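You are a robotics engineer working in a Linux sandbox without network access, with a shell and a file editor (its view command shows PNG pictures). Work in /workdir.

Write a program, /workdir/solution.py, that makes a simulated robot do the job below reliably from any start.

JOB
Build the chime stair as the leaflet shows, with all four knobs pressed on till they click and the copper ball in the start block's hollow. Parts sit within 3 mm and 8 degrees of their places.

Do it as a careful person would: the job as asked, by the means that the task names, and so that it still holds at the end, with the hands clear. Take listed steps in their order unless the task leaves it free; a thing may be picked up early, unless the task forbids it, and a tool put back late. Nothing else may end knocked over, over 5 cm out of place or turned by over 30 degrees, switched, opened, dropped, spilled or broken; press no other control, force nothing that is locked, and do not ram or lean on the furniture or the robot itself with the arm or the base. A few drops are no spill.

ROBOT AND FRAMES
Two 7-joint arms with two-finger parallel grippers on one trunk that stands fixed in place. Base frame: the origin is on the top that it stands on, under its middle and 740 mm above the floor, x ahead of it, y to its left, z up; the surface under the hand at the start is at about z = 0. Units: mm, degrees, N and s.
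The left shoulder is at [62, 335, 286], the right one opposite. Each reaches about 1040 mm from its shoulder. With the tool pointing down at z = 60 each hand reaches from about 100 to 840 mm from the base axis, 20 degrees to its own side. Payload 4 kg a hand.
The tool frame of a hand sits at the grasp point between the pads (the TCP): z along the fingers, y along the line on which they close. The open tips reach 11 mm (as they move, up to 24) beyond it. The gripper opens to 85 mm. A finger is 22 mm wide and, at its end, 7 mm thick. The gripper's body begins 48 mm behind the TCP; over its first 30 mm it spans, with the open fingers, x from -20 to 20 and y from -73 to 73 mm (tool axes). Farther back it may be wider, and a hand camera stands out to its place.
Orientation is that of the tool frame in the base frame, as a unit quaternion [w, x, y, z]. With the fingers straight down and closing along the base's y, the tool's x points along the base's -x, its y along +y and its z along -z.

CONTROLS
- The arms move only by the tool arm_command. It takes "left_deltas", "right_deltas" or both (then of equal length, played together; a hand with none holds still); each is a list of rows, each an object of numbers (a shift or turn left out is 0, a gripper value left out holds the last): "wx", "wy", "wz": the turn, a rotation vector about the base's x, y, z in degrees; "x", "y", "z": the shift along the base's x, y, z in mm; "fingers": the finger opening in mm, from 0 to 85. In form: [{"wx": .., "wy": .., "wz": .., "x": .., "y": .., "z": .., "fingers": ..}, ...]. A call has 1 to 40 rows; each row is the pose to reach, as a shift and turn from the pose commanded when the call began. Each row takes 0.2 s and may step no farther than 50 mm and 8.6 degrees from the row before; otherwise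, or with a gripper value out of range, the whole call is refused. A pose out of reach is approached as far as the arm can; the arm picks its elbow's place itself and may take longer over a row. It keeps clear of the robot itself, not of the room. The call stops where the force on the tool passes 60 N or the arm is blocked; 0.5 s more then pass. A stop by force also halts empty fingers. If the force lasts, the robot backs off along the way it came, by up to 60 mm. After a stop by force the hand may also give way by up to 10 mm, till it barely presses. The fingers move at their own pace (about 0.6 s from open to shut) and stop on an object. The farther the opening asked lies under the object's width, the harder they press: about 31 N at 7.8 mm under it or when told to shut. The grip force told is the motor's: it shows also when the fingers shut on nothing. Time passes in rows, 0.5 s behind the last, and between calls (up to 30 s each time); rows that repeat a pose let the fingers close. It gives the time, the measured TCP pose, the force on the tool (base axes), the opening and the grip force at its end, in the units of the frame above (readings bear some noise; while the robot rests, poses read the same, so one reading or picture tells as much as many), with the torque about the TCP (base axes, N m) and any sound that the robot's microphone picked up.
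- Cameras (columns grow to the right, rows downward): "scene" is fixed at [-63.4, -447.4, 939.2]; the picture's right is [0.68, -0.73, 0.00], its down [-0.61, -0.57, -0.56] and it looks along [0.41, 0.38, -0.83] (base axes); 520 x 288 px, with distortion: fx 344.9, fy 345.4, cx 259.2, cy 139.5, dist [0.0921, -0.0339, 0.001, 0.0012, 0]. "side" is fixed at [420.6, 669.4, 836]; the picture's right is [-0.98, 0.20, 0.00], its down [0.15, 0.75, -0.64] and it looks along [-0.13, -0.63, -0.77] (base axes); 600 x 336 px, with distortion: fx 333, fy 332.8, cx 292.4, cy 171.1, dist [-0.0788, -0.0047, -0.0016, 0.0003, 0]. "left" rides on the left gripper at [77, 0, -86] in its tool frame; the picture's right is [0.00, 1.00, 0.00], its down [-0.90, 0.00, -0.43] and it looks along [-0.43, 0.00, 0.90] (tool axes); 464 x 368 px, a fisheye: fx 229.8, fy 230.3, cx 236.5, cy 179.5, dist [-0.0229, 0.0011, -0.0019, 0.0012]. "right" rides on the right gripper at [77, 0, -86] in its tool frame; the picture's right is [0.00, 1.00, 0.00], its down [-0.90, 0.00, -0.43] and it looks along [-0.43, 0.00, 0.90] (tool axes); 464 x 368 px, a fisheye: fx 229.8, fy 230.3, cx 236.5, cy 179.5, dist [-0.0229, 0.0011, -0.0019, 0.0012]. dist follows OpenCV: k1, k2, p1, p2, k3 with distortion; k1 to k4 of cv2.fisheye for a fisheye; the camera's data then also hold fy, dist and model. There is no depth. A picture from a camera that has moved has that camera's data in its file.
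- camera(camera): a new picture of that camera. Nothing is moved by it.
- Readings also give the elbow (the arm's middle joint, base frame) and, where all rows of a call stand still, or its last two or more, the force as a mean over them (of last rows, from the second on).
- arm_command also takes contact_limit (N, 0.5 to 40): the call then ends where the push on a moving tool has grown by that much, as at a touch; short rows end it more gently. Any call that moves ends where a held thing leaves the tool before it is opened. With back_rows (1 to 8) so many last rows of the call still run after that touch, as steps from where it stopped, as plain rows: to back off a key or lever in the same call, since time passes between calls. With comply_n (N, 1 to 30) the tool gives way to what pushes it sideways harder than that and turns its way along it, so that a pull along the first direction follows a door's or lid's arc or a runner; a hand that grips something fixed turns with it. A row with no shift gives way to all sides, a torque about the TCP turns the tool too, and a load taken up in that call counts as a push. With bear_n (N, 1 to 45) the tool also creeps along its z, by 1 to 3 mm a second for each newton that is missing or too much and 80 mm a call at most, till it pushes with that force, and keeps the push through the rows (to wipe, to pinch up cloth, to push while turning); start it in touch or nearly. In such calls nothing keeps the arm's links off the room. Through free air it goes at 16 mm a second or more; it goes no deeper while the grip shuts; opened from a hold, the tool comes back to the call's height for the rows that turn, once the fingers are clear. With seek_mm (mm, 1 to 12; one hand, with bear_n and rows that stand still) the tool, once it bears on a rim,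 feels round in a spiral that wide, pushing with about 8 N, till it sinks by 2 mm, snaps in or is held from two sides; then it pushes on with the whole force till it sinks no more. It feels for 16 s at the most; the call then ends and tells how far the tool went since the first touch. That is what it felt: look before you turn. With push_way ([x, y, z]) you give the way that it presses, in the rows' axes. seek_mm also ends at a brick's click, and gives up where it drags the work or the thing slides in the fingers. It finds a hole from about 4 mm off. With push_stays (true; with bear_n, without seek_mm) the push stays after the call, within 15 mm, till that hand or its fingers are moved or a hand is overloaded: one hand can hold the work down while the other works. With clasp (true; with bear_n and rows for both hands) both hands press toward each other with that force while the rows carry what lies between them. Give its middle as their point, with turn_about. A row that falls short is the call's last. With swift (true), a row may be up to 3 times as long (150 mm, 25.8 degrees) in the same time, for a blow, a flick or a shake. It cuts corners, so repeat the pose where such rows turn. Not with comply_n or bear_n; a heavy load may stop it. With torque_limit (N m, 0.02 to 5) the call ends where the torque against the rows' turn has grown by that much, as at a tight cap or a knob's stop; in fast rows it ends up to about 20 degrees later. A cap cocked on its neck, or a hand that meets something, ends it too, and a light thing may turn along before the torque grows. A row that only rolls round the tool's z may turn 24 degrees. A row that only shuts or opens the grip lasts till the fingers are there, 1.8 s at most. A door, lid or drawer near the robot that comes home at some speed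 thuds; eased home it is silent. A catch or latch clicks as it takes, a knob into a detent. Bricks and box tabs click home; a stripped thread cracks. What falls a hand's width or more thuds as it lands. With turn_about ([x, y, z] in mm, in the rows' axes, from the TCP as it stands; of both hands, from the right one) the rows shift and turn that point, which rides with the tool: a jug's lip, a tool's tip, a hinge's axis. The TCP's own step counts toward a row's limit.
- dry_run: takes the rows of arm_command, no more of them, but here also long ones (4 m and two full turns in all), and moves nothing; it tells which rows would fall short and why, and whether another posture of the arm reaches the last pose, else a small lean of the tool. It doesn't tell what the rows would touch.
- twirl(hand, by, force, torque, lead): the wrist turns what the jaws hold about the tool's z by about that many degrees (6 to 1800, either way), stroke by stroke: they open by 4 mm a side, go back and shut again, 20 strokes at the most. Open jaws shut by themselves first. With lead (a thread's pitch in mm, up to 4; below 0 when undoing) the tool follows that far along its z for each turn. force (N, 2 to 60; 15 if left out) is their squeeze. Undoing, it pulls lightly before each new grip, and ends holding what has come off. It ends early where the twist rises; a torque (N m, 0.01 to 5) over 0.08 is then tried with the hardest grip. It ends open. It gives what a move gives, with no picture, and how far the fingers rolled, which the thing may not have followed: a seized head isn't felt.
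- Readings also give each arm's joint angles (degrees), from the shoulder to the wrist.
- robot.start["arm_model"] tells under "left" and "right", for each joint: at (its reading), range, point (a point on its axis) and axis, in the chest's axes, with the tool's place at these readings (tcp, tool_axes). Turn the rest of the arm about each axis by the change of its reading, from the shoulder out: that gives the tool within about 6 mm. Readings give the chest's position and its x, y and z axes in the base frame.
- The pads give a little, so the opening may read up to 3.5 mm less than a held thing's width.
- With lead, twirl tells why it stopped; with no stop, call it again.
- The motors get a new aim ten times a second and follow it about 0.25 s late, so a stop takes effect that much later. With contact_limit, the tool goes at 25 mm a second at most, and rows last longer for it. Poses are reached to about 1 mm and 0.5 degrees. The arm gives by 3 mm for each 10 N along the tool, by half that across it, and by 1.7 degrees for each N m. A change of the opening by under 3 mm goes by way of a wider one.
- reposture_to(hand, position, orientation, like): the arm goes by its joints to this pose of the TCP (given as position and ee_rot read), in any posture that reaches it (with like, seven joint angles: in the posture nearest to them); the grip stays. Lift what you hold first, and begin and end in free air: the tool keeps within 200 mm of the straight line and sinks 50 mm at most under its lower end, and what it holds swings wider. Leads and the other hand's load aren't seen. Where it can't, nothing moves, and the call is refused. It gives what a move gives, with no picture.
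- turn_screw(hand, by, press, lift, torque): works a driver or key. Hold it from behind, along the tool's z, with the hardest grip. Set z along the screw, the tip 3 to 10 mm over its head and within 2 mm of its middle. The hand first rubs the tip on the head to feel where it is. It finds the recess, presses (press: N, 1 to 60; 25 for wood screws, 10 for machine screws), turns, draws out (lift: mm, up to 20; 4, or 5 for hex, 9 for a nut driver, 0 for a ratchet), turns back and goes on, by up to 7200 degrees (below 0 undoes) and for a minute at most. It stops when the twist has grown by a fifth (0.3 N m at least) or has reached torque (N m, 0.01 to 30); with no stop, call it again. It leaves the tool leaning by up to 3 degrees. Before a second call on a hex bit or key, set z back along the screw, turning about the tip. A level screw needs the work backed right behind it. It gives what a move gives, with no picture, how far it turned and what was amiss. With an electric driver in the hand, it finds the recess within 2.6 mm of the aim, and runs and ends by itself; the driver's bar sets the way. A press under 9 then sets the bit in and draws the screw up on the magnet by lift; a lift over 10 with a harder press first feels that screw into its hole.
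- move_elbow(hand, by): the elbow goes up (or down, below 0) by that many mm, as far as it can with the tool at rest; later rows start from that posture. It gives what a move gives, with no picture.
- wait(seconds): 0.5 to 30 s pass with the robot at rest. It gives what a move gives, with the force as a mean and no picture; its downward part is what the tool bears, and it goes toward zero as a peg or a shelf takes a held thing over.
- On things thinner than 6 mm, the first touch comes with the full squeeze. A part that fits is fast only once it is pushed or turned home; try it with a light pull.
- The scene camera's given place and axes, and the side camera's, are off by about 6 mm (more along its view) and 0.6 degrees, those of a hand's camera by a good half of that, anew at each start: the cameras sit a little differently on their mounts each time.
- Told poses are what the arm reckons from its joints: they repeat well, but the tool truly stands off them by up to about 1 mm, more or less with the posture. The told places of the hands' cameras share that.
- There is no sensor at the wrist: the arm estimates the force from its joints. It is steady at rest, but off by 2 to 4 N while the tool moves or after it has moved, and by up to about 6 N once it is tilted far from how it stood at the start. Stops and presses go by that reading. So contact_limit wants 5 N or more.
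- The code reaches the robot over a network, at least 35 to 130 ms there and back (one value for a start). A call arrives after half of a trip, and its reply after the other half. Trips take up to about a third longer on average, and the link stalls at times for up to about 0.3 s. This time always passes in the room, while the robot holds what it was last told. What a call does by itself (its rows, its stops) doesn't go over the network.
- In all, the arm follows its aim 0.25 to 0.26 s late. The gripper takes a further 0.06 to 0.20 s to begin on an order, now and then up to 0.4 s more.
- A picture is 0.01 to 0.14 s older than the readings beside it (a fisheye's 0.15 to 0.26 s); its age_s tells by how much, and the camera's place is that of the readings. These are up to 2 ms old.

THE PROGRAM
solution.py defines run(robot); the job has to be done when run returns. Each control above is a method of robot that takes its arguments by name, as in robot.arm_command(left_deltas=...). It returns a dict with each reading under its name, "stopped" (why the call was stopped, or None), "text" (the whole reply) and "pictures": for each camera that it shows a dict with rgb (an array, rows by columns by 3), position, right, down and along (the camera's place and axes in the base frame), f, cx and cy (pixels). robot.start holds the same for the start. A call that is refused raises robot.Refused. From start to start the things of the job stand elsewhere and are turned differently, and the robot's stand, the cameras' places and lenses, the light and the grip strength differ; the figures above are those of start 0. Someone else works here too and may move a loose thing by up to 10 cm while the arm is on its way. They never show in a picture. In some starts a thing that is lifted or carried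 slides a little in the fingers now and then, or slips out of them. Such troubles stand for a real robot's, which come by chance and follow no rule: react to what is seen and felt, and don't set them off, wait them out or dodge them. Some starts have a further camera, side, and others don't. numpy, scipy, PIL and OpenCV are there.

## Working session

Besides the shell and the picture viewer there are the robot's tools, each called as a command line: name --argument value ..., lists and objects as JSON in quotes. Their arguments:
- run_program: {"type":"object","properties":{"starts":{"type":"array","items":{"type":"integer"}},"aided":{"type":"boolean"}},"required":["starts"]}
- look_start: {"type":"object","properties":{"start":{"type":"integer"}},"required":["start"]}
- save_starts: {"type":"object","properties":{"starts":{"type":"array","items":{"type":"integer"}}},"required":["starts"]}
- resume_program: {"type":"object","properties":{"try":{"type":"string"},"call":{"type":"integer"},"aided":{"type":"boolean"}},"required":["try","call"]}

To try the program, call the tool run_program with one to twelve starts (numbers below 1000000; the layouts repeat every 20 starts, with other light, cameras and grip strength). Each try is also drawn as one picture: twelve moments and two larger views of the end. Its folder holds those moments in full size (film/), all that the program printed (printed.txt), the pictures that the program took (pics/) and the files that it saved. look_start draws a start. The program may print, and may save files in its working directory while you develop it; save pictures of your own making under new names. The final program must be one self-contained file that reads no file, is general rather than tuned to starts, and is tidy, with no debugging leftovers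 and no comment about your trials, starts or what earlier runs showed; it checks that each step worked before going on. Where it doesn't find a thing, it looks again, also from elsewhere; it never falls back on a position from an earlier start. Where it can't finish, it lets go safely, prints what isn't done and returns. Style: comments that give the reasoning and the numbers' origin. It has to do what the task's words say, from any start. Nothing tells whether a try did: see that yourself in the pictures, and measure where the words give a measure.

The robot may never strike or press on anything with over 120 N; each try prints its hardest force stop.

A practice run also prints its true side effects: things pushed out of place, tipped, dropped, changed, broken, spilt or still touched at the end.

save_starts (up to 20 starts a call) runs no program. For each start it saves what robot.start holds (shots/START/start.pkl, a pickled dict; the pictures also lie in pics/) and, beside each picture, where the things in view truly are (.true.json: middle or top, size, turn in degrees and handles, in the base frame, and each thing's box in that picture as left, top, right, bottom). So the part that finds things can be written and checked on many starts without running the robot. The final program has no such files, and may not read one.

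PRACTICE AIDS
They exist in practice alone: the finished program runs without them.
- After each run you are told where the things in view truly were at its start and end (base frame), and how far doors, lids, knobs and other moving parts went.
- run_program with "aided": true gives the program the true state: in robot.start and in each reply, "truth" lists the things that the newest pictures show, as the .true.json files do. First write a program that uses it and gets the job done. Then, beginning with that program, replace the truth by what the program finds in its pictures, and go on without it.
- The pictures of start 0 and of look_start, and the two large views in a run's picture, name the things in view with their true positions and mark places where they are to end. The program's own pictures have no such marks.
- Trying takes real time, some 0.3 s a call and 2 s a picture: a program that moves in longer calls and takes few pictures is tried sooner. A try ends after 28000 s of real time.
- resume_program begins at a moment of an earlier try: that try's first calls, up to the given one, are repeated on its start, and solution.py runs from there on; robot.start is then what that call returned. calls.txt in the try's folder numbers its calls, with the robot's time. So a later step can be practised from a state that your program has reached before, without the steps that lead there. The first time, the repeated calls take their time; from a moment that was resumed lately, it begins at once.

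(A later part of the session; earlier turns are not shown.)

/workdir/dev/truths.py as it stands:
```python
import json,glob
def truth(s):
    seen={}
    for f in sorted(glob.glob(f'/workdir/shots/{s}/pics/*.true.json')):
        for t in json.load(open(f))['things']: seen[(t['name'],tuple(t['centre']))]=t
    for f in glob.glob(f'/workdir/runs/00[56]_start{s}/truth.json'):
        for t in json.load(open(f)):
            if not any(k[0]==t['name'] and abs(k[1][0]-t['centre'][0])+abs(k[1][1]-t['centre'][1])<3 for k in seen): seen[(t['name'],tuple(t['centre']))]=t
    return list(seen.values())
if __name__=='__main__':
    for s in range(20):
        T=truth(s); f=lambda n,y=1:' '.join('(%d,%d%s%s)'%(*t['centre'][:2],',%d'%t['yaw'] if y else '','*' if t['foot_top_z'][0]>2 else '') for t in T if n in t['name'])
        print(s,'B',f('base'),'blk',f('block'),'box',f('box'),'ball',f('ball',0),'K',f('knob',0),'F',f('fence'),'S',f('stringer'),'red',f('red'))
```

```bash
cd /workdir && cat src/h_plan.py
```

```text
# ---------------------------------------------------------------- choosing grips

# `arm` takes the part with the grip `take`. Then it is set down at `place`, or built in with the
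# grip `put`; if there is a `meeting`, that is done by the other hand, which takes it over there.
# Without a grip `put`, the closed fingers press on it as `take` tells and drag it to `place`.
Plan = collections.namedtuple('Plan', 'cost arm take put place meeting', defaults=[None] * 5)

NO_PLAN = Plan(math.inf)
DETOUR = 5              # the cost of setting a part down on the way and taking it anew
UPRIGHT = 25            # up to this tilt, a part is taken as if it stood
REACH_IN = 95           # a hand comes this far along its axis to take a part from the other


class Planner:
    """Finds the next move for one part. A way is a pair of a cost and a grip."""

    def __init__(self, mover, part):
        self.arms, self.scene, self.part = mover.arms, mover.scene, part
        self.solids = {arm: mover.obstacles(arm, part) for arm in self.arms}
        self.places = {}
        puts = self.ways(self.scene.base @ part.target(), part.leans, seated=True)
        self.puts = {key: way for key, way in puts.items() if key[1] is not None}

    def rate(self, arm, grips, T, seated=False):
        """The best way for each tag, of these grips on the part at T."""
        best = {}
        for grip in sorted(grips, key=lambda grip: grip.cost):
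            tool = raised(T @ grip.T, grip.short * seated)
            joints, least = arm.posture(tool), best.get(grip.tag, [math.inf])[0]
            if joints is None:
                continue
            # A wrist near the end of its turn and a stretched arm leave little play.
            cost = (grip.cost + abs(joints[6]) / 200 + max(0, abs(joints[6]) - 145) / 8
                    + max(0, 55 - joints[3]) / 15)
            if T is self.part.T:
                cost += self.part.grudge(arm, grip)
            tight = [] if seated else [(cost + 10, grip._replace(gap=grip.width + TIGHT))]
            for cost, grip in [(cost, grip), *tight]:
                if cost < least:
                    # Arm and camera err by about 1 mm, so less room than 1.6 is a last resort.
                    room = arm.room_to_grip(tool, grip, self.solids[arm])
                    cost += 4 * (3 - room) + 20 * max(0, 1.6 - room)
                    if room > 0.7 and cost < least:
                        best[grip.tag], least = (cost, grip), cost
        return best

    def ways(self, T, leans, seated=False):
        """The ways to grip the part as it stands at T, by (arm, tag)."""
        facings, ways = np.array(self.scene.facings()) - heading(T), {}
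        for arm in self.arms if tilt(T) < UPRIGHT else []:
            for lean in leans:
                rated = self.rate(arm, self.part.grips(facings, lean), T, seated)
                for tag, way in rated.items():
                    ways[arm, tag] = min(way, ways.get((arm, tag), way), key=by_first)
                if isinstance(self.part, Round) and not seated:     # it has hundreds of grips
                    wanted = [tag for other, tag in self.puts if other is arm] or rated
                    if any(rated[tag][0] < abs(lean) / 8 + 1 for tag in wanted if tag in rated):
                        break
        return ways

    def spare_ways(self, T):
        """The same for a part that has fallen, and lies at T."""
        grips = self.part.spare_grips(T) if self.part.strayed else []
        return {(arm, tag): way for arm in self.arms for tag, way in self.rate(arm, grips, T).items()}

    @staticmethod
    def drop(grip, rest):
        """How far the part is from lying like `rest` when the hand is 1.5 over the floor."""
        tool = rest @ grip.T
        lowest = apply(tool, hand_shape(round(grip.width)).skin)[:, 2].min()
        return max(0, 1.5 - lowest) if abs(tool[2, 1]) < 0.3 else math.inf

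    def landings(self, arm, grip, k):
        """The free places at which this grip can easily lay the part down in its k-th rest."""
        part, scene = self.part, self.scene
        drop = self.drop(grip, part.rests[k])
        if k not in self.places:
            self.places[k] = scene.free_places(part, part.rests[k])
        places = [(T, drop) for T in self.places[k] if drop < 9]
        if isinstance(part, Bar) and k == 0:        # on the rails, a deep grip is possible
            places[:0] = [(T @ pose(wz=yaw), 0) for bar in scene.parts for yaw in (0, 180)
                          if isinstance(bar, Bar) and bar.T is None for _, _, T in bar.takes[:1]
                          if self.solids[arm].clearance(apply(T, bar.shape.skin) + 9 * Z, 6) > 5]
        for T, drop in places:
            if any(cost < grip.cost + 0.7 for cost, _ in self.rate(arm, [grip], raised(T, drop)).values()):
                yield T

    def turn_over(self, T):
        """The best plan to take the part with the hand leaning one way, and to lay it down more
        upright with the hand leaning the other way."""
        part, best = self.part, NO_PLAN
        rests = {k: rest for k, rest in enumerate(part.rests) if tilt(rest) < tilt(T) - 25}
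        turns = [(grip.cost + drop / 2 + tilt(rest) / 9 + (180 - tilt(rest @ grip.T)) / 7, grip, k)
                 for grip in part.spare_grips(T) for k, rest in rests.items()
                 if (drop := self.drop(grip, rest)) < 9]
        for (least, grip, k), arm in itertools.product(sorted(turns, key=by_first), self.arms):
            if best.cost < least + 1:
                break
            for cost, _ in self.rate(arm, [grip], T).values():
                for place in itertools.islice(self.landings(arm, grip, k), 1):
                    best = min(best, Plan(cost + least - grip.cost, arm, grip, grip, place), key=by_first)
        return best

    def meeting(self, giver, take, taker, put):
        """A pose of the part, as low as may be, in which both hands can hold it. Each comes from
        its own side."""
        shape, solids = self.part.shape, Solids(self.scene.everything(self.part))
        across = pose(wx=90 * giver.sign) @ stood(take.T[:3, 2] - put.T[:3, 2]) @ pose(*-shape.middle)
        rolls = sorted((pose(wy=roll) @ across for roll in range(0, 360, 30)),
                       key=lambda T: (T @ take.T)[2, 2] + (T @ put.T)[2, 2])
        for z, roll, x, y, yaw in itertools.product(
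                (90, 150, 210, 270), rolls, (460, 380, 300), (0, -90, 90, -180, 180), (0, -30, 30)):
            T = pose(x, y, z, wz=yaw) @ roll
            tools = [(arm, T @ grip.T @ pose(z=-back), grip.width + OPEN_BY)
                     for back in (0, REACH_IN) for arm, grip in ((giver, take), (taker, put))]
            if (all(arm.posture(tool) is not None for arm, tool, _ in tools)
                    and solids.clearance(apply(T, shape.skin), 35) >= 35
                    and all(arm.room(tool, gap, solids, 35) >= 35 for arm, tool, gap in tools)):
                return T
        return None

    def handover(self, T):
        """A long part can't be rolled upright on the table, as a finger would come under it.
        The best plan to pass it from hand to hand instead."""
        def keep_apart(take, put):
            hand = Solids([(hand_shape(take.width + OPEN_BY), take.T)])
            skin = hand_shape(put.width + OPEN_BY).skin
            return all(hand.clearance(apply(put.T, skin - back * Z), 12) >= 12 for back in (0, 30, 60))

        pairs = [(cost + more, giver, take, taker, put)
                 for (giver, _), (cost, take) in self.spare_ways(T).items()
                 for (taker, _), (more, put) in self.puts.items() if taker is not giver]
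        pairs = (pair for pair in sorted(pairs, key=by_first) if keep_apart(pair[2], pair[4]))
        for cost, giver, take, taker, put in itertools.islice(pairs, 10):
            meeting = self.meeting(giver, take, taker, put)
            if meeting is not None:
                return Plan(cost + DETOUR, giver, take, put, None, meeting)
        return NO_PLAN

    def headway(self, T, takes):
        """The best plan that gets the part from T into its place, or at least more upright.
        Changing arms costs a little."""
        plans = [Plan(cost + self.puts[key][0] + key[0].parked / 2, key[0], grip, self.puts[key][1])
                 for key, (cost, grip) in takes.items() if key in self.puts]
        if plans or not self.part.strayed or tilt(T) < UPRIGHT and self.part.steady:
            return min(plans, key=by_first, default=NO_PLAN)
        return self.turn_over(T) if self.part.shape.long is None else self.handover(T)

    def drags(self):
        """The level shifts by which the part slides unhindered into the open, best first."""
        part, solids = self.part, Solids(self.scene.everything(self.part))
        relief, skin = Relief(self.scene.everything(part), 20), apply(part.T, part.shape.skin)
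        along = [] if part.shape.long is None else [bearing(part.T[:3, :3] @ part.shape.long)]
        least, shifts = min(solids.clearance(skin + 2 * Z, 0), 0) - 1, []
        for yaw in [*self.scene.facings(), *along, *(yaw + 180 for yaw in along)]:
            for far in range(10, 200, 10):
                points = skin + far * spoke(yaw)
                if solids.clearance(points + 2 * Z, 0) < least or points[:, 0].min() < 100:
                    break
                cramped = (relief.under(points) > skin[:, 2].min() + 2).mean()
                shifts += [(30 * cramped + far / 20, far * spoke(yaw))] * (far > 20)
        return sorted(shifts, key=by_first)

    def drag(self):
        """Where the fingers have no room beside a part, their tips may still get at its top."""
        part, skin = self.part, apply(self.part.T, self.part.shape.skin)
        middle, presses = apply(part.T, part.shape.middle), []
        for point in np.unique([middle, *(apply(part.T, s[0]) for s in part.sections)], axis=0):
            top = (*point[:2], skin[norm((skin - point)[:, :2], axis=1) < 10, 2].max())
            for facing, (lean, aside) in itertools.product(
                    self.scene.facings(), ((0, 0), (0, -7), (0, 7), (20, 11), (-20, -11))):
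                cost = norm(point - middle) / 10 + abs(aside) / 4
                grip = make_grip(None, top, facing, lean, 0, 0, aside, cost=cost)
                presses += [(cost, arm, grip) for arm in self.arms
                            if arm.room(grip.T, 0, self.solids[arm], 2) >= 2]
        best = NO_PLAN
        for (cost, shift), (more, arm, grip) in itertools.product(
                self.drags()[:40], sorted(presses, key=by_first)[:60]):
            if cost + more < best.cost and all(
                    arm.room(pose(*share * shift) @ grip.T, 0, self.solids[arm], 2) >= 2
                    for share in np.linspace(1, 0, 10, endpoint=False)):
                press = grip._replace(T=inv(part.T) @ grip.T, gap=0)
                best = Plan(cost + more, arm, press, None, pose(*shift) @ part.T)
        return best

    def plan(self):
        """Some parts lie close under a shoulder, or out of the reach of the arm that reaches their
        place, or so that the wrist would run out of turn. They go by way of a free place."""
        part = self.part
        if not self.puts:
            raise Trouble('the hand has no room at its place')
        takes = self.ways(part.T, LEANS)
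        best = self.headway(part.T, takes)
        # A detour has to gain something; for a part that isn't standing, any plan is welcome.
        slack = 1.5 if tilt(part.T) < UPRIGHT and part.steady else 1000
        onward = DETOUR + min(cost for cost, _ in self.puts.values()) + slack
        takes = [(cost + tilt(rest) / 30, arm, grip, k)
                 for ways in (takes, {} if best.arm else self.spare_ways(part.T))
                 for (arm, _), (cost, grip) in ways.items()
                 for k, rest in enumerate(part.rests) if self.drop(grip, rest) < 9]
        for cost, arm, grip, k in sorted(takes, key=by_first)[:24]:
            for T in itertools.islice(self.landings(arm, grip, k), 12) if best.cost > cost + onward else []:
                total = cost + DETOUR + self.headway(T, self.ways(T, part.leans)).cost
                best = min(best, Plan(total, arm, grip, grip, T), key=by_first)
                if best.cost < cost + onward:
                    break
        if best.arm is None:
            best = self.drag()
        if best.arm is None:
            raise Trouble('no way to take it was found')
        return best
```

```bash
cd /workdir && cat src/i_job.py src/y_dev.py
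```

```text
# ---------------------------------------------------------------- the job

TRIES = 14              # for each part; each detour and each turning over counts as one

# The seats have half a mm to one of play. A part that stops on a rim is lifted and tried again,
# then beside that, chiefly along the camera's line of sight. Sliding it would drag the base.
AIMS = ((0, 0), (0, 0), (1.2, 0), (-1.2, 0), (0, 0.9), (0, -0.9), (2.4, 0), (-2.4, 0))


class Builder(Finder):

    # ---- taking a part

    @staticmethod
    def grasp(arm, part, goal, away, grip, put):
        """Come in against the direction `away` till the tool is at `goal`, and grip."""
        arm.move(pose(*(part.rise - 3) * away) @ goal)
        if not arm.descend(goal, step=3):
            arm.trim(goal[:3, 3], within=0.8)
        arm.fingers(grip.width - SQUEEZE)
        if not arm.holds(grip, slack=1.2):
            arm.fingers(grip.gap)
            raise Trouble('the grip missed')
        # The pads centre it and turn it square; along them it stays where it was. A round part
        # is from now on thought of as turned to suit the grip with which it is put in place.
        x, _, z, _, wy, _ = numbers(inv(arm.T) @ goal)
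        miss, waist = pose(x, 0, z, wy=wy), part.waist * Z
        part.held = miss @ inv(put.T)
        part.held[:3, 3] += apply(miss @ inv(grip.T), waist) - apply(part.held, waist)
        part.T, part.grip, part.taken, part.views, arm.load = None, put, part.held, [], part

    def take(self, arm, part, grip, put):
        part.takes.append((arm, grip, part.T))
        self.travel(arm, backed(part.T @ grip.T, part.rise + 40), grip.gap)
        self.scene.sight(part, arm.look(), thorough=True)
        arm.descend(backed(part.T @ grip.T, part.rise))
        self.scene.sight(part, arm.look())
        goal = part.T @ grip.T
        part.takes[-1] = (arm, grip, part.T)
        if arm.room_to_grip(goal, grip, self.obstacles(arm, part)) < 0.3:
            raise Trouble('the fingers have no room')
        self.grasp(arm, part, goal, way_up(goal), grip, put)
        arm.glide(16 * Z, step=4)

    def drag(self, arm, part, press, place):
        """The rubber tips hold a part better than the table does. It has to be found anew."""
        self.travel(arm, backed(part.T @ press.T, 60), 50)
        self.scene.sight(part, arm.look())
        goal, shift = part.T @ press.T, (place - part.T)[:3, 3] * (X + Y)
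        part.T, part.last_seen, part.strayed = None, place, True
        arm.move(backed(goal, 12), fingers=0, step=8, contact_limit=10)
        arm.move(raised(goal, -6), step=1.2, contact_limit=6)
        arm.glide(shift, step=5, bear_n=6, push_way=[0, 0, -1])
        arm.glide(40 * way_up(goal), step=10)

    def hand_over(self, giver, meeting, grip):
        """The other hand measures the part, which may have slid down, and takes it with `grip`."""
        scene, taker, part = self.scene, self.other(giver), giver.load
        self.travel(giver, meeting @ inv(part.held))
        T, views = giver.T @ part.held, []
        start = T @ grip.T @ pose(z=-REACH_IN)
        self.travel(taker, start, grip.gap)
        others = scene.everything() + [(hand_shape(round(giver.gap)), giver.T)]
        try:
            for back in (REACH_IN, part.rise + 10):
                taker.descend(T @ grip.T @ pose(z=-back))
                views.append(taker.look())
                starts = [pose(*slid * giver.T[:3, 2]) @ T for slid in (0, 6, 12)]
                share, found = max((scene.refit(part.shape, guess, views, others, IN_HAND)
                                    for guess in starts), key=by_first)
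                note('in hand', round(share, 2), numbers(inv(T) @ found))  #DBG
                shown(views[-1], [(part.shape, found)], others)  #DBG
                if share < SEEN:
                    raise Trouble('the other hand does not see it')
                T = found
            self.grasp(taker, part, T @ grip.T, -(T @ grip.T)[:3, 2], grip, grip)
        except Trouble:
            taker.move(start)
            raise
        giver.let_go(-giver.T[:3, 2])
        return taker

    def set_down(self, arm, place, grip):
        """Lower the held part till it or a finger tip touches, and let go."""
        part, goal = arm.load, place @ grip.T
        goal[:3, 3] += apply(place, part.waist * Z) - apply(goal @ part.held, part.waist * Z)
        self.travel(arm, goal)
        arm.move(raised(goal, 16), step=5, contact_limit=10)
        arm.trim(raised(goal, 16)[:3, 3], within=0.6)
        arm.move(raised(goal, -2), step=1.2, contact_limit=7)
        part.T = part.last_seen = pose(*(arm.T - goal)[:2, 3]) @ place
        part.sure = not part.strayed
        arm.let_go(way_up(goal))

    # ---- building a part in

    def find_stair(self, view, part, T):
        """The stair's pose as the arm has to reckon it in this posture; `part` is at T."""
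        scene, stair = self.scene, self.scene.stair(part)
        others = scene.around() + [(part.shape, T)]
        work = Guess(scene.base, WORK)
        best = (*fit([view], [(stair, work)], others), work.T)
        note('stair', round(best[0], 2), work.strayed())  #DBG
        if best[0] < SEEN:                  # the base lies loose, and may have been shifted
            for T in view.sweep(base_shape(), scene.base[:2, 3], 120, 0):
                share, T = scene.refit(stair, T, [view], others, WORK, True)
                note('stair elsewhere', round(share, 2), numbers(inv(scene.base) @ T))  #DBG
                best = max(best, (share - 0.1, T), key=by_first)
        if best[0] < 0.3:
            raise Trouble('the stair was lost from sight')
        before, scene.base = scene.base, levelled(best[1], 0)
        if apart(scene.base, before) > 8 or turned(scene.base, before) > 4:
            raise Trouble('the stair has been moved')
        return best[1]

    def line_up(self, arm):
        """Measure the held part and the stair in one picture. Gives the pose of the part's seat.
        One picture hardly shows the part's distance, so it is taken to sit as it was gripped,
        unless it matches clearly better after sliding down or swinging between the fingers."""
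        scene, part, view = self.scene, arm.load, arm.look()
        work = self.find_stair(view, part, view.tool @ part.held)
        others = scene.around() + [(scene.stair(), work)]
        T = view.tool @ part.taken
        pads = pose(*apply(view.tool, (tip_reach(arm.gap) - 8) * Z), wz=heading(view.tool))
        turns = not isinstance(part, Round)

        def trial(slid, swung, spread):
            start = raised(pads @ pose(wy=swung) @ inv(pads) @ T, -slid)
            guess = Guess(start, np.multiply(spread, [1] * 3 + [1 if turns else 0.1] * 3), inv(T) @ pads)
            share, = fit([view], [(part.shape, guess)], others, reaches=(6, 4, 2.5, 1.5, 1.5))
            return share - slid / 500, guess.T

        def slides(swings):
            return [trial(slid, swung, (0.1 + slid / 20, 0.5, 2, 0.3, 2, 0.3))
                    for slid in range(0, 25, 4) for swung in swings]

        # The freer fit gains up to 0.1 from glare alone; a slide of 3 mm gains 0.2.
        share, found = trial(0, 0, (0.5, 0.5, 0.4, 0.3, 0.4, 0.3))
        trials = [(share + (0.13 if turns else 0.05), found), *slides([0])]
        if turns and max(trials, key=by_first)[0] < SURE:
            trials += slides((-14, -7, 7, 14))
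        share, found = max(trials, key=by_first)
        note('line_up', round(share, 2), 'load', numbers(inv(pads) @ found @ inv(T) @ pads), 'off', numbers(inv(work @ part.target()) @ found))  #DBG
        shown(view, [(scene.stair(), work), (part.shape, found)], scene.around())  #DBG
        part.held = inv(view.tool) @ found
        return work @ part.target()

    def insert(self, arm, shift):
        """Bring the held part down into its seat, aiming off by `shift` along the tool's level
        axes. Tells whether it went in."""
        part = arm.load
        seat = self.line_up(arm)
        above = pose(*apply(pose(wz=heading(arm.T)), [*shift, part.lead + 2])) @ seat
        arm.move(above @ inv(part.held))
        arm.trim(above[:3, 3], part.held[:3, 3])

        def height():
            return (arm.T @ part.held)[2, 3] - seat[2, 3]

        # Where the fingers have no room at the seat they stop short; else it is pushed home.
        drop = height() + 2
        if part.grip.short:
            drop = min(drop, arm.T[2, 3] - (seat @ part.grip.T)[2, 3] - part.grip.short)
        end = max(0, height() - drop)
        note('aligned', numbers(inv(seat) @ arm.T @ part.held), 'end', round(end, 1))  #DBG
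        arm.glide(-drop * Z, step=1.2, contact_limit=7)
        note('descended', numbers(inv(seat) @ arm.T @ part.held))  #DBG
        if not isinstance(part, Knob):
            # With one end on a rim it stops half as high as with both. The height is good to 2 mm.
            return height() < end + np.clip((part.lead - end) / 2, 1.5, 2 + np.abs(shift).max())
        if not arm.clicked and height() < part.lead - 2:
            arm.glide(-(height() + 6) * Z, step=1.2, contact_limit=25)
        return arm.clicked

    def build_in(self, arm):
        scene, part = self.scene, arm.load
        seat = scene.base @ part.target()
        self.travel(arm, raised(seat, part.lead + 20) @ inv(part.held))
        arm.descend(raised(self.line_up(arm), part.lead + 6) @ inv(part.held))
        if not any(self.insert(arm, shift) for shift in AIMS):
            part.strayed = True             # it may not be the way round that it seemed
            raise Trouble('it would not go in')
        try:
            part.seat = part.target()
            arm.let_go(Z)
            if not self.inspect(arm, part):
                raise Trouble('it is not seated')
        except Trouble:
            part.seat, part.last_seen, part.strayed = None, seat, True
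            raise

    def press(self, arm, part, seat):
        """Press a part home with the closed fingers. Tells by how much it stands too high."""
        skin, solids = hand_shape(0).skin, Solids([(part.shape, seat)])
        goal = arm.T.copy()
        goal[:3, 3] += apply(seat, part.crown) + 15 * Z - apply(arm.T, tip_reach(0) * Z)
        while solids.clearance(apply(goal, skin), 1) > 0.1:
            goal = raised(goal, -0.2)
        if not arm.move(raised(goal, 14), fingers=0, step=5, contact_limit=10):
            arm.glide(-17 * Z, step=1.2, contact_limit=7)
        height = arm.T[2, 3] - goal[2, 3]
        note('felt', arm.T[:3, 3] - goal[:3, 3], arm.force)  #DBG
        arm.glide(55 * Z, step=12, fingers=part.grip.gap)
        return height

    def looks_seated(self, part, view):
        """See whether a part is in its place, and just where: the next ones go by that."""
        scene, target = self.scene, part.target()
        work = self.find_stair(view, part, scene.base @ target)
        # What has been pressed is known to be down; the others may stand with one end on a rim.
        guess = Guess(work @ target, (1, 1, 0.3, 0.1, 0.1, 1) if part.crown else (1, 1, 2, 1, 2, 1))
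        share, = fit([view], [(part.shape, guess)], scene.around() + [(scene.stair(part), work)])
        note('inspect', part.name, round(share, 2), guess.strayed())  #DBG
        shown(view, [(scene.stair(part), work), (part.shape, guess.T)], scene.around())  #DBG
        miss = apply(guess.T, part.shape.skin) - apply(work @ target, part.shape.skin)
        if share < 0.4 or np.abs(miss).max() > 2.5:
            return False
        part.seat = levelled(inv(work) @ guess.T, target[2, 3])
        return True

    def inspect(self, arm, part):
        """A knob has proved itself by its click. In doubt, look again from elsewhere."""
        if isinstance(part, Knob):
            return True
        seat = self.scene.base @ part.seat
        if part.crown is not None and abs(self.press(arm, part, seat)) > 2:
            return False
        return (self.looks_seated(part, arm.look())
                or any(self.looks_seated(part, view) for view in self.view_from(*seat[:2, 3])))

    # ---- the whole

    def put_back(self):
        """A part that is still held goes back to where it was taken from. One that has changed
        hands goes to a free place, or else to where it was at first."""
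        for arm in self.arms:
            if part := arm.load:
                taker, grip, place = part.takes[-1]
                if taker is not arm:
                    grip = part.grip
                    place = next(Planner(self, part).landings(arm, grip, 0), part.takes[0][2])
                self.set_down(arm, place, grip)

    def advance(self, part):
        """Make the next move with a part."""
        scene = self.scene
        self.put_back()
        self.make_sure(part)
        try:
            _, arm, take, put, place, meeting = plan = Planner(self, part).plan()
        except Trouble:                     # what is in the way may have been measured wrongly
            for other, T in itertools.product(scene.parts, (part.T, scene.base @ part.target())):
                other.sure = other.sure and (other.T is None or apart(other.T, T) > 130)
            raise
        note('plan', part.name, arm.side, round(plan.cost, 1), numbers(take.T), take.tag, *([] if meeting is None else ['meeting', numbers(meeting)]), None if place is None else numbers(place), *(['DRAG', (place - part.T)[:2, 3]] if put is None else []))  #DBG
        if put is None:
            self.drag(arm, part, take, place)
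            return
        self.take(arm, part, take, put if meeting is None else take)
        if meeting is not None:
            arm = self.hand_over(arm, meeting, put)
        if place is None:
            self.build_in(arm)
        else:
            self.set_down(arm, place, take)

    def install(self, part):
        for _ in range(TRIES):
            try:
                self.advance(part)
            except Trouble as trouble:
                print(f'The {part.name}: {trouble}.')
                note('TROUBLE', part.name, trouble)  #DBG
            if part.seat is not None:
                return
        raise Hopeless(f'the {part.name} could not be built in')

    def build(self):
        scene, ball = self.scene, self.scene.ball
        self.survey()
        for part in scene.parts:
            if part.seat is not None: continue  #DBG
            checkpoint(self, part)  #DBG
            self.install(part)
        # The hollow is shallow, and the later steps may have shaken the ball out of it.
        seat = scene.base @ ball.seat
        if not all(self.looks_seated(ball, view) for view in self.view_from(*seat[:2, 3])):
            ball.seat, ball.last_seen, ball.strayed = None, seat, True
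            self.install(ball)

    def finish(self):
        for step in (self.put_back, lambda: self.park(self.left), lambda: self.park(self.right)):
            try:
                step()
            except Trouble as trouble:
                print(f'While clearing the hands: {trouble}.')
        missing = [part.name for part in self.scene.parts if part.seat is None]
        print('Not built in: ' + ', '.join(missing) if missing else 'The chime stair is built.')


def run(robot):
    builder = Builder(robot)
    try:
        builder.build()
    except (Trouble, Hopeless) as trouble:
        print(f'Stopping: {trouble}.')
    builder.finish()


# ================= development hooks (not part of the final program)
import time, pickle, os, traceback, copy
np.set_printoptions(suppress=True, linewidth=250, precision=2)
DEV = dict(log=None, calls=0, t0=time.time(), n=0, time=0, offline=False)
def note(*a):
    if DEV['log'] is not None: print(*[str(x).replace('np.float64', '') for x in a], file=DEV['log'], flush=True)
def log(arm, r):
    DEV['time'] = r['time_s']
    extra = [l for l in r['text'].split('\n') if l and not l.startswith(('time_s', 'left_', 'right_', 'chest', 'stopped in row'))]
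    extra = [l for l in extra if 'joints allow' not in l]
    note('   #%d t%.0f/%.0f' % (DEV['calls'], r['time_s'], time.time() - DEV['t0']), arm.side[0], arm.T[:3, 3].round(1), 'F', arm.force.round(1), 'gap', arm.gap, 'q', np.round(r[arm.side + '_joint angles']).astype(int), 'STOP ' + r['stopped'][:90] if r.get('stopped') else '', ' | '.join(extra)[:330] if DEV['calls'] else '')
def keep(view, arm, picture):
    DEV['n'] += 1; view.number = DEV['n']; view.raw = dict(picture=dict(picture), tcp=arm.T[:3, 3].copy(), gap=arm.gap, side=arm.side)
    view.raw['picture'] = {k: np.array(v) if k == 'rgb' else v for k, v in picture.items()}
    note('   view', view.number)
    pickle.dump(dict(view.raw, mount=arm.mount.T, truth=DEV.get('truth')), open('view_%03d.pkl' % view.number, 'wb'))
def shown(view, placed, others):
    if DEV['log'] is not None and not DEV['offline']:
        flat = lambda L: [(s.edges if e else None, s.solids, getattr(s, 'radius', 0), s.convex, T) for (s, T), e in L]
        pickle.dump(dict(placed=flat((p, 1) for p in placed), others=flat((p, 0) for p in others)), open('shown_%03d.pkl' % view.number, 'wb'))
def state_of(b):
    s = b.scene; flat = lambda L: [(sh.solids, T) for sh, T in L]
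    return dict(base=s.base, corner=s.corner, fixtures=flat(s.fixtures), trays=flat(s.trays), ruled_out=s.ruled_out, mounts=[a.mount.T for a in b.arms], busy=next((a.side for a in b.arms if not a.parked), None),
                parts=[{k: v for k, v in vars(p).items() if isinstance(v, (np.ndarray, int, float, bool, type(None)))} for p in s.parts], calls=DEV['calls'], n=DEV['n'])
def restore(b, d):
    s = b.scene
    def shape(solids): sh = Shape(); sh.solids = solids; return sh
    s.base, s.corner, s.ruled_out = d['base'], d['corner'], d['ruled_out']
    s.fixtures, s.trays = ([(shape(a), T) for a, T in d[k]] for k in ('fixtures', 'trays'))
    for sh, _ in s.trays: sh.edges = tray_shape().edges
    for a, T in zip(b.arms, d['mounts']): a.mount = Guess(T, [.3] * 3 + [.05] * 3)
    for p, v in zip(s.parts, d['parts']): vars(p).update({k: v[k] for k in ('T', 'seat', 'last_seen')}, sure=v.get('sure', True))
    for a in b.arms: a.parked = a.side != d['busy']
    DEV['calls'] = d['calls']; DEV['n'] = d['n']
class Enough(Exception): pass
def checkpoint(b, part):
    k = b.scene.parts.index(part); note('=====', k, part.name, 'call', DEV['calls'], 't', DEV['time'])
    pickle.dump(state_of(b), open('state_%02d.pkl' % k, 'wb'))
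    if k >= CONFIG.get('until', 99): raise Enough()
class Counting:
    def __init__(s, r): s.r = r; s.start = r.start; s.Refused = r.Refused
    def __getattr__(s, n):
        def f(**k):
            DEV['calls'] += 1; r = getattr(s.r, n)(**k)
            if n == 'camera' and 'truth' in r: DEV['truth'] = r['truth']
            return r
        return f
_run = run
def run(robot):
    DEV['log'] = open('log.txt', 'w')
    try:
        if 'state' in CONFIG:
            def survey(b):
                t, d = min(CONFIG['state'], key=lambda e: abs(e[0] - robot.start['time_s'])); note('resumed', t, robot.start['time_s']); restore(b, pickle.loads(d))
            Builder.survey = survey
        _run(Counting(robot))
    except Enough: pass
    except Exception:
        note(traceback.format_exc()); print(traceback.format_exc()[-600:])
    note('END', DEV['time'], time.time() - DEV['t0']); DEV['log'].close()
```

```bash
cd /workdir && export OMP_NUM_THREADS=1 OPENBLAS_NUM_THREADS=1 && cp -r src dev/src_v7 && (timeout 560 python3 dev/t_loc.py bar > /tmp/new2.txt 2>&1 & timeout 560 python3 dev/t_loc.py box,block > /tmp/new1.txt 2>&1; wait); cat /tmp/new2.txt /tmp/new1.txt | cut -c1-220
```

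```text
1 61 purple bar v26 ([200, 42, 14], 12) rank 0/0.90: | ok 3.0/3/2 | ok 3.0/3/1 | ok 2.9/3/1 8s
2 61 blue bar v35 ([175, 105, 3], 0) rank 0/0.91: | ok 0.5/0/0 | ok 0.5/0/0 | ok 0.5/0/0 | ok 0.6/0/0 10s
3 61 yellow bar v50 ([326, 98, 25], 0) rank 0/0.80: | ok 0.7/0/0 | ok 0.9/0/0 5s
4 61 yellow bar v53 ([346, 106, 25], 0) rank 0/0.89: | ok 1.6/0/0 | ok 0.8/0/0 | ok 0.8/0/0 6s
15 65 blue bar v36 ([284, -14, 87], 0) rank 0/0.88: | ok 0.9/0/0 | ok 0.9/0/0 | ok 0.8/0/0 7s
16 65 orange bar v55 ([277, -3, 83], 43) rank 0/0.78: | ok 1.7/1/0 | ok 1.6/1/0 | ok 1.4/1/0 7s
21 66 green bar v41 ([246, 231, 16], 0) rank 0/0.85: | ok 0.5/0/0 | ok 1.1/0/0 5s
22 66 green bar v44 ([232, 207, 16], 0) rank 0/0.91: | ok 0.8/0/0 | ok 0.7/0/0 | ok 0.5/0/0 6s
23 66 red bar v63 ([344, 63, 25], 0) rank 0/0.88: | ok 2.1/13/1 | ok 3.0/13/1 | ok 2.4/0/1 | ok 2.2/8/1 9s
26 67 purple bar v27 ([281, 209, 21], 0) rank 0/0.84: | ok 1.2/0/0 | ok 1.2/0/0 | ok 1.3/0/0 7s
27 67 red bar v56 ([319, 210, 16], 0) rank 0/0.91: | ok 1.0/0/1 | ok 1.3/0/1 | ok 1.1/0/1 7s
32 69 purple bar v53 ([265, 212, 19], 9) rank 0/0.89: | ok 2.7/1/2 | ok 2.5/1/2 5s
33 69 purple bar v56 ([288, 199, 3], 0) rank 0/0.84: | ok 0.8/0/0 | ok 0.3/0/0 | ok 0.4/0/0 6s
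34 69 blue bar v65 ([283, 241, 3], 180) rank 0/0.91: | ok 1.1/0/0 | ok 0.4/0/0 5s
35 69 blue bar v68 ([311, 242, 3], 180) rank 0/0.91: | BAD 1.9/4/180 | BAD 1.0/0/180 4s
36 69 blue bar v71 ([306, 216, 3], 180) rank 0/0.91: | BAD 0.8/4/180 | BAD 0.4/0/180 | BAD 0.5/0/180 5s
41 70 green bar v43 ([338, 248, 86], 4) rank 1/0.76: | ok 1.7/7/1 | ok 2.5/7/0 | ok 0.9/4/0 6s
46 72 orange bar v62 ([409, 250, 16], 3) rank 0/0.90: | ok 1.6/2/0 | ok 1.4/2/0 | ok 1.2/4/0 7s
47 72 red bar v71 ([443, 87, 25], 180) rank 0/0.89: | BAD 1.7/169/179 | ok 1.5/11/1 | ok 1.4/11/0 7s
51 74 blue bar v28 ([268, 108, 3], 0) rank 0/0.91: | ok 2.0/0/0 | ok 1.7/0/0 5s
52 74 blue bar v31 ([254, 85, 3], 0) rank 0/0.91: | ok 1.6/0/0 | ok 1.5/0/0 | ok 1.5/0/0 6s
53 74 green bar v40 ([252, -4, 60], 7) rank 0/0.80: | ok 1.3/11/1 | ok 1.9/11/1 | ok 2.0/11/1 7s
54 74 green bar v44 ([288, 201, 16], 0) rank 0/0.91: | ok 0.7/0/0 2s
55 74 yellow bar v51 ([301, 96, 3], 0) rank 0/0.91: | ok 0.6/0/1 | ok 0.6/0/1 5s
56 74 yellow bar v54 ([325, 87, 3], 0) rank 0/0.91: | ok 0.9/0/1 | ok 1.1/0/1 | ok 1.1/0/1 6s
57 74 red bar v68 ([346, 112, 11], 7) rank 0/0.88: | ok 2.5/5/1 | ok 2.3/5/1 | ok 2.0/4/1 7s
60 75 yellow bar v50 ([261, 217, 15], 13) rank 0/0.90: | ok 1.3/11/3 | ok 1.8/1/2 | ok 1.8/1/2 | ok 2.5/5/1 9s
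17 65 end box v78 ([434, -32, 25], 0) rank 0/0.85: | ok 0.6/0/0 | ok 0.4/0/0 34s
18 65 end box v81 ([430, -5, 25], 0) rank 0/0.80: | ok 1.7/1/1 | ok 1.5/0/1 | ok 1.4/0/1 16s
24 66 start block v74 ([289, 61, 75], 0) rank 0/0.75: | ok 1.1/0/0 | ok 0.8/0/0 | ok 0.6/0/0 24s
25 66 end box v83 ([518, -308, 25], 0) rank 0/0.76: | ok 1.5/0/0 | ok 1.5/0/0 | ok 0.8/0/0 36s
37 69 end box v120 ([413, 112, 25], 0) rank 0/0.75: | ok 0.2/0/0 | ok 0.2/0/0 31s
38 69 end box v123 ([442, 111, 25], 0) rank 0/0.79: | ok 0.5/0/0 | ok 0.5/0/0 | ok 0.4/0/0 15s
42 70 end box v72 ([275, -60, 29], 0) rank 0/0.71: | ok 0.2/0/0 | ok 0.6/0/0 | ok 0.8/0/0 35s
```

```bash
cd /workdir && cat dev/t_stock.py dev/t_line.py dev/t_insp.py dev/key.sh dev/ed.py | cut -c1-240; ls runs | tail -30
```

```text
exec(open('/workdir/dev/t_fall.py').read().split('cases=')[0])
import re,os,io
def knobs(lay):
    out=[]
    for f in glob.glob('/workdir/runs/01[0134]_*/log.txt'):
        if int(f.split('start')[1].split('/')[0])%20!=lay: continue
        for l in open(f):
            if l.startswith('sight knob') and float(l.split()[2])>.6 and '[' in l:
                p=np.array([float(x) for x in re.findall(r'\[([-\d. e]+)\]',l)[1].split()][:2])
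                if all(norm(p-q)>6 for q in out): out.append(p)
    return out
def stock(run,verbose=False):
    b=builder(run,0); sc=b.scene; sc.fixtures=sc.fixtures[:3]; sc.trays=[]
    for p in sc.parts: p.T=None; p.last_seen=pose(350)
    txt=open(f'/workdir/runs/{run}/log.txt').read(); last=int(re.findall(r'view (\d+)',txt[:txt.index('spot stringer')])[-1])
    V=[rv(run,n) for n in range(1,last+1)]
    for v in V: v.mount=b.arms[v.side=='right'].mount
    buf=io.StringIO(); DEV['log']=buf; DEV['offline']=True
    b.take_stock([v for v in V if v.side=='left'],[v for v in V if v.side=='right'])
    if verbose: print(buf.getvalue())
    return b,buf.getvalue()
NAMES={'stringer':'stringer','fence':'fence','knob':'knob','ball':'ball','start block':'start block','end box':'end box'}
if __name__=='__main__':
  runs=[r.split('/')[-1] for a in sys.argv[1:] if a!="v" for r in sorted(glob.glob("/workdir/runs/"+a+"*")) if os.path.exists(r+"/state_00.pkl")]
  for run in runs:
    t0=time.time(); lay=int(run.split('start')[1])%20; b,txt=stock(run,'v' in sys.argv); T=truth(lay); out=[]
    shares={}
    for m in re.finditer(r'\(\(?([\d.]+)\)?, \[([-\d.]+), ([-\d.]+),',txt): shares[(round(float(m[2])),round(float(m[3])))]=float(m[1])
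    low=[]
    for p in b.scene.parts:
        if p.T is None: out.append('MISS '+p.name); continue
        s=min(shares.items(),key=lambda e:norm(np.array(e[0])-p.T[:2,3]))[1]
        key=NAMES.get(p.name,p.name.split()[0]+' chime'); cands=[np.array(t['centre'][:2]) for t in T if key in t['name']]+(knobs(lay) if p.name=='knob' else [])
        d=min([norm(c-p.T[:2,3]) for c in cands],default=-1)
        if d>7: out.append('WRONG %s %.2f %s d%.0f'%(p.name,s,p.T[:2,3].round(),d))
        elif s<.66: low.append('%s %.2f'%(p.name,s))
    print(run,out,'low:',low,'trays',len(b.scene.trays),'%.0fs'%(time.time()-t0),flush=True)
exec(open('/workdir/dev/t.py').read())
import re
n=lambda s:np.array([float(x) for x in s.split()])
def cases(pat):
    for f in sorted(glob.glob('/workdir/runs/%s*/log.txt'%pat)):
        run=f.split('/')[-2]
        for l in open(f):
            B=re.findall(r'\[([-\d. e]+)\]',l)
            if l.startswith('plan'): name=' '.join(l.split()[1:3]); tag=(re.search(r'\((-?\d+.*?)\)',l) or [0,''])[1]; k=0
            elif l.startswith('   view'): vn=int(l.split()[1])
            elif l.startswith('line_up'):
                k+=1; yield run,name,tag,k,vn,n(B[0]),float(l.split()[1])
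def setup(run,vn,load):
    v=rv(run,vn); P,O=rshown(run,vn); (stair,work),(shape,found)=P
    gap=pickle.load(open(f'/workdir/runs/{run}/view_{vn:03d}.pkl','rb'))['gap']
    F=v.tool@pose(z=tip_reach(gap)-8); pads=inv(found)@F@pose(*load); T=F@inv(pads)
    return v,shape,T,pads,O+[(stair,work)]
if __name__=='__main__':
  for run,name,tag,k,vn,load,share in cases(sys.argv[1]):
    if k!=1 or (run=='014_start52' and vn>54) or (run=='014_start54' and vn>94): continue
    v,shape,T,pads,others=setup(run,vn,load); rnd=name.startswith(('ball','knob')); turn=.1 if rnd else 1
    g=Guess(T,(.5,.5,.4,.3*turn,.4*turn,.3*turn),pads); s0,=fit([v],[(shape,g)],others,reaches=(6,4,2.5,1.5,1.5)); a=g.strayed()
    g=Guess(T,(.6,.5,2,.3*turn,3*turn,.3*turn),pads); s1,=fit([v],[(shape,g)],others,reaches=(6,4,2.5,1.5,1.5)); b=g.strayed()
    if abs(load[2])>1.2 or abs(a[0])>.7 or s1-s0>.04 or share-s0>.04 or abs(load[4])>1.5:
        print(run[-2:],vn,name,tag,'| tight %.2f'%s0,a[[0,2,4]].round(1),'| loose %.2f'%s1,b[[0,2,4]].round(1),'| used %.2f'%share,load[[0,2,4]].round(1),flush=True)
exec(open('/workdir/dev/t.py').read())
import re,collections
R=collections.defaultdict(list)
for run in sorted(glob.glob('/workdir/runs/01[13]_*')):
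    n=None
    for l in open(run+'/log.txt'):
        if l.startswith('   view'): n=int(l.split()[1])
        if l.startswith('inspect'):
            r=run.split('/')[-1]; v=rv(r,n); (P,O)=rshown(r,n); sh,T=P[1]; others=O+[P[0]]
            k=l.split()[1]; k='bar' if l.split()[2]=='bar' else k
            if k=='knob': continue
            T0=levelled(T,T[2,3]) if 0 else T
            g=Guess(T0,(1,1,2,1,2,1)); s,=fit([v],[(sh,g)],others)
            dz=(apply(g.T,sh.skin)-apply(T0,sh.skin))[:,2]; R[k].append((round(dz[np.abs(dz).argmax()],1),r[-2:],n))
for k,v in R.items(): v.sort(); print(k,len(v),[(float(a),b,c) for a,b,c in v[:4]+v[-4:]])
# key.sh RUN PART [lines] [width]: key lines of one part's section
awk -v k="$2" '/^=====/{on=($2==k)} on' /workdir/runs/$1/log.txt | grep "TROUBLE\|DROP\|^plan\|^locate\|^sight\|^glimpses\|=====\|GAVE\|^in hand\|^line_up\|^descended\|^felt\|^inspect\|   view\|STOP\|^stair else\|Trace" | sed 's/(10, 10, 10
def sub(p,a,b,c=1):
    p='/workdir/src/'+p; s=open(p).read(); assert a in s,(p,a[:80]); open(p,'w').write(s.replace(a,b,c))
def between(p,a,z,b):
    p='/workdir/src/'+p; s=open(p).read(); i=s.index(a); j=s.index(z,i) if z else len(s); open(p,'w').write(s[:i]+b+s[j:])
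013_start40
013_start41
013_start42
013_start43
013_start44
013_start45
014_start51
014_start52
014_start53
014_start54
014_start55
014_start56
014_start57
014_start58
014_start59
014_start62
014_start63
014_start68
015_start60
015_start61
015_start64
015_start65
015_start66
015_start67
015_start69
015_start70
015_start72
015_start73
015_start74
015_start75
```

```bash
cd /workdir && export OMP_NUM_THREADS=1 OPENBLAS_NUM_THREADS=1 && (timeout 570 python3 dev/t_stock.py 015 > /tmp/s1.txt 2>&1 & timeout 570 python3 dev/t_stock.py 014 > /tmp/s2.txt 2>&1; wait); cat /tmp/s1.txt /tmp/s2.txt | cut -c1-220; cat dev/t.py | cut -c1-260
```

```text
015_start60 [] low: ['stringer 0.64', 'start block 0.64'] trays 2 73s
015_start61 [] low: [] trays 2 85s
015_start64 [] low: [] trays 2 82s
015_start65 ['WRONG knob 0.86 [ 263. -559.] d60'] low: [] trays 2 84s
015_start66 ['WRONG knob 0.94 [ 343. -366.] d71'] low: [] trays 2 85s
015_start67 [] low: [] trays 2 83s
014_start51 [] low: ['start block 0.61'] trays 2 71s
014_start52 ['WRONG knob 0.91 [ 163. -287.] d208', 'WRONG knob 0.83 [ 608. -253.] d173'] low: [] trays 2 83s
014_start53 [] low: [] trays 2 86s
014_start54 ['MISS start block', 'MISS knob'] low: ['ball 0.65', 'fence 0.60', 'fence 0.57'] trays 2 87s
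014_start55 ['WRONG knob 0.91 [ 166. -250.] d158', 'WRONG knob 0.89 [ 365. -476.] d159'] low: ['stringer 0.64', 'stringer 0.60'] trays 2 88s
014_start56 [] low: [] trays 2 82s
import sys,glob,json,time,pickle; sys.path.insert(0,'/workdir/dev')
for f in sorted(glob.glob('/workdir/src/[a-y]_*.py')): exec(compile(open(f).read(),f,'exec'))
CONFIG={}
from PIL import Image
from truths import truth
np.set_printoptions(suppress=True,linewidth=180,precision=2)
def loadpic(f):
    d=json.load(open(f[:-4]+'.json')); d['rgb']=np.array(Image.open(f).convert('RGB')); return d
def save(a,name='a',k=1):
    im=Image.fromarray(np.clip(a,0,255).astype(np.uint8))
    if k!=1: im=im.resize((int(im.width*k),int(im.height*k)),Image.LANCZOS)
    im.save('/workdir/pics/'+name+'.png')
def mont(ims,cols):
    H=max(i.shape[0] for i in ims); W=max(i.shape[1] for i in ims); rows=(len(ims)+cols-1)//cols
    M=np.zeros((H*rows,W*cols,3),np.uint8)
    for k,i in enumerate(ims): M[(k//cols)*H:(k//cols)*H+i.shape[0],(k%cols)*W:(k%cols)*W+i.shape[1]]=np.clip(i,0,255)
    return M
def toolpose(rep,side):
    q=rep[side+'_ee_rot']; T=np.eye(4); T[:3,:3]=Rotation.from_quat([*q[1:],q[0]]).as_matrix(); T[:3,3]=rep[side+'_position']; return T
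def views(run,mounts=None,gap=85):
    import re,os
    fs=[f for f in sorted(glob.glob(f'/workdir/runs/{run}/pics/*.png')) if not f.split('/')[-1].startswith('000_') and f.endswith(('left.png','right.png'))]
    mounts=mounts or {s:Guess(np.eye(4),[4]*3+[.5]*3) for s in ('left','right')}; out=[]; P=[]
    if run[:3] in ('005','006'):
        num=lambda t:np.array([float(x) for x in t.split()])
        for l in open(f'/workdir/runs/{run}/log.txt'):
            m=re.match(r'(.) (post|to \[(.*?)\]) err \[(.*?)\]',l)
            if m: P.append((num(m[3]) if m[3] else np.array([370,230 if m[1]=='l' else -230,260]))+num(m[4]))
        P=[P[k] for k in [0,1,2,3,4,5,6,8,10,11,12,13,15]]
    for i,f in enumerate(fs):
        p=loadpic(f); s=f.split('_')[-1][:-4]; A=np.array([p['right'],p['down'],p['along']]).T
        v=View(p,P[i] if P else p['position']-A@CAMERA[:3,:3].T@CAMERA[:3,3],mounts[s],gap); v.side=s; v.file=f; out.append(v)
    return out
def calviews(s):
    cal=pickle.load(open('/workdir/dev/cal.pkl','rb'))[s]
    return views(SURVEY[s] if s else '003_start0',{k:Guess(cal[i],[.3]*3+[.05]*3) for i,k in enumerate(('left','right'))}),cal
def rgb_of(v): return np.sqrt(v.light*255).round().astype(np.uint8)
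def overlay(v,placed,k=3,pad=12,reach=1.5,others=(),crop=True,mask=False):
    pts=[]
    for i,(sh,T) in enumerate(placed):
        P,n,o,w=v.find_edges(sh,T,Solids([*others,*placed[:i],*placed[i+1:]]),reach); pts+=list(zip(v.project(P),o,w))
    uv=np.array([p[0] for p in pts]).reshape(-1,2)
    lo,hi=(np.clip(uv.min(0)-pad,0,[463,367]).astype(int),np.clip(uv.max(0)+pad,0,[464,368]).astype(int)) if crop and len(uv) else (np.array([0,0]),np.array([464,368]))
    im=rgb_of(v)
    if mask: im[(cv2.morphologyEx(v.free,cv2.MORPH_GRADIENT,np.ones((2,2),np.uint8))>0)]=(255,255,0)
    if k<0: k=-k/max(hi-lo)
    im=cv2.resize(im[lo[1]:hi[1],lo[0]:hi[0]],None,fx=k,fy=k,interpolation=cv2.INTER_CUBIC)
    for p,o,w in pts: cv2.circle(im,tuple(np.round((p-lo+.5)*k-.5).astype(int).tolist()),1,(0,0,255) if w<.25 else (0,255,255) if abs(o)<.7 else (255,0,0),-1)
    return im
def grid(v,T,u0,u1,v0,v1,k=6,tick=10):
    u,w=np.meshgrid(np.arange(u0,u1,1/k),np.arange(v1,v0,-1/k)); im=v.sample(rgb_of(v),v.project(apply(T,np.dstack([u,w,0*u]))),cv2.INTER_CUBIC); ov=im.copy()
    for a in range(int(np.ceil(u0/tick))*tick,int(u1)+1,tick): cv2.line(ov,(int((a-u0)*k),0),(int((a-u0)*k),9999),(0,255,255)); cv2.putText(im,str(a),(int((a-u0)*k)+1,10),0,.35,(255,0,0))
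    for a in range(int(np.ceil(v0/tick))*tick,int(v1)+1,tick): cv2.line(ov,(0,int((v1-a)*k)),(9999,int((v1-a)*k)),(0,255,255)); cv2.putText(im,str(a),(1,int((v1-a)*k)-2),0,.35,(255,0,0))
    return (im*.8+ov*.2).astype(np.uint8)
SURVEY={int(r.split('start')[1]):r.split('/')[-1] for r in glob.glob('/workdir/runs/00[56]_*')}
def rv(run,n):
    d=pickle.load(open(f'/workdir/runs/{run}/view_{n:03d}.pkl','rb')); v=View(d['picture'],d['tcp'],Guess(d['mount'],[.3]*3+[.05]*3),d['gap']); v.side=d['side']; v.number=n; return v
def rshown(run,n):
    d=pickle.load(open(f'/workdir/runs/{run}/shown_{n:03d}.pkl','rb')); out=[]
    for key in ('placed','others'):
        L=[]
        for e,so,r,c,T in d[key]:
            s=Sphere(r,COPPER) if r else Shape(convex=c); s.solids=so
            if e is not None: s.edges=e
            L.append((s,T))
        out.append(L)
    return out
def show(run,ns,cols=2,k=1.4,crop=False,raw=False):
    import os; ims=[]
    for n in ns:
        v=rv(run,n)
        if not raw and os.path.exists(f'/workdir/runs/{run}/shown_{n:03d}.pkl'):
            P,O=rshown(run,n); im=overlay(v,P,k=k,others=O,crop=crop)
        else: im=cv2.resize(rgb_of(v),None,fx=abs(k) if k>0 else 1,fy=abs(k) if k>0 else 1,interpolation=cv2.INTER_CUBIC)
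        cv2.putText(im,str(n),(4,16),0,.6,(255,0,255),2); ims.append(im)
    save(mont(ims,cols))
def tr(run,n,name):
    return [(t['centre'],t['tilt'],t['yaw']) for t in pickle.load(open(f'/workdir/runs/{run}/view_{n:03d}.pkl','rb'))['truth'] or [] if name in t['name']]
def crop(run,n,P,half=60,k=3):
    v=rv(run,n); c=v.project(np.array([P],float))[0]; im=cv2.getRectSubPix(rgb_of(v),(2*half,2*half),tuple(map(float,c))); im=cv2.resize(im,None,fx=k,fy=k,interpolation=cv2.INTER_CUBIC); cv2.putText(im,run[-2:]+':'+str(n),(4,16),0,.6,(255,0,255),2); return im
```

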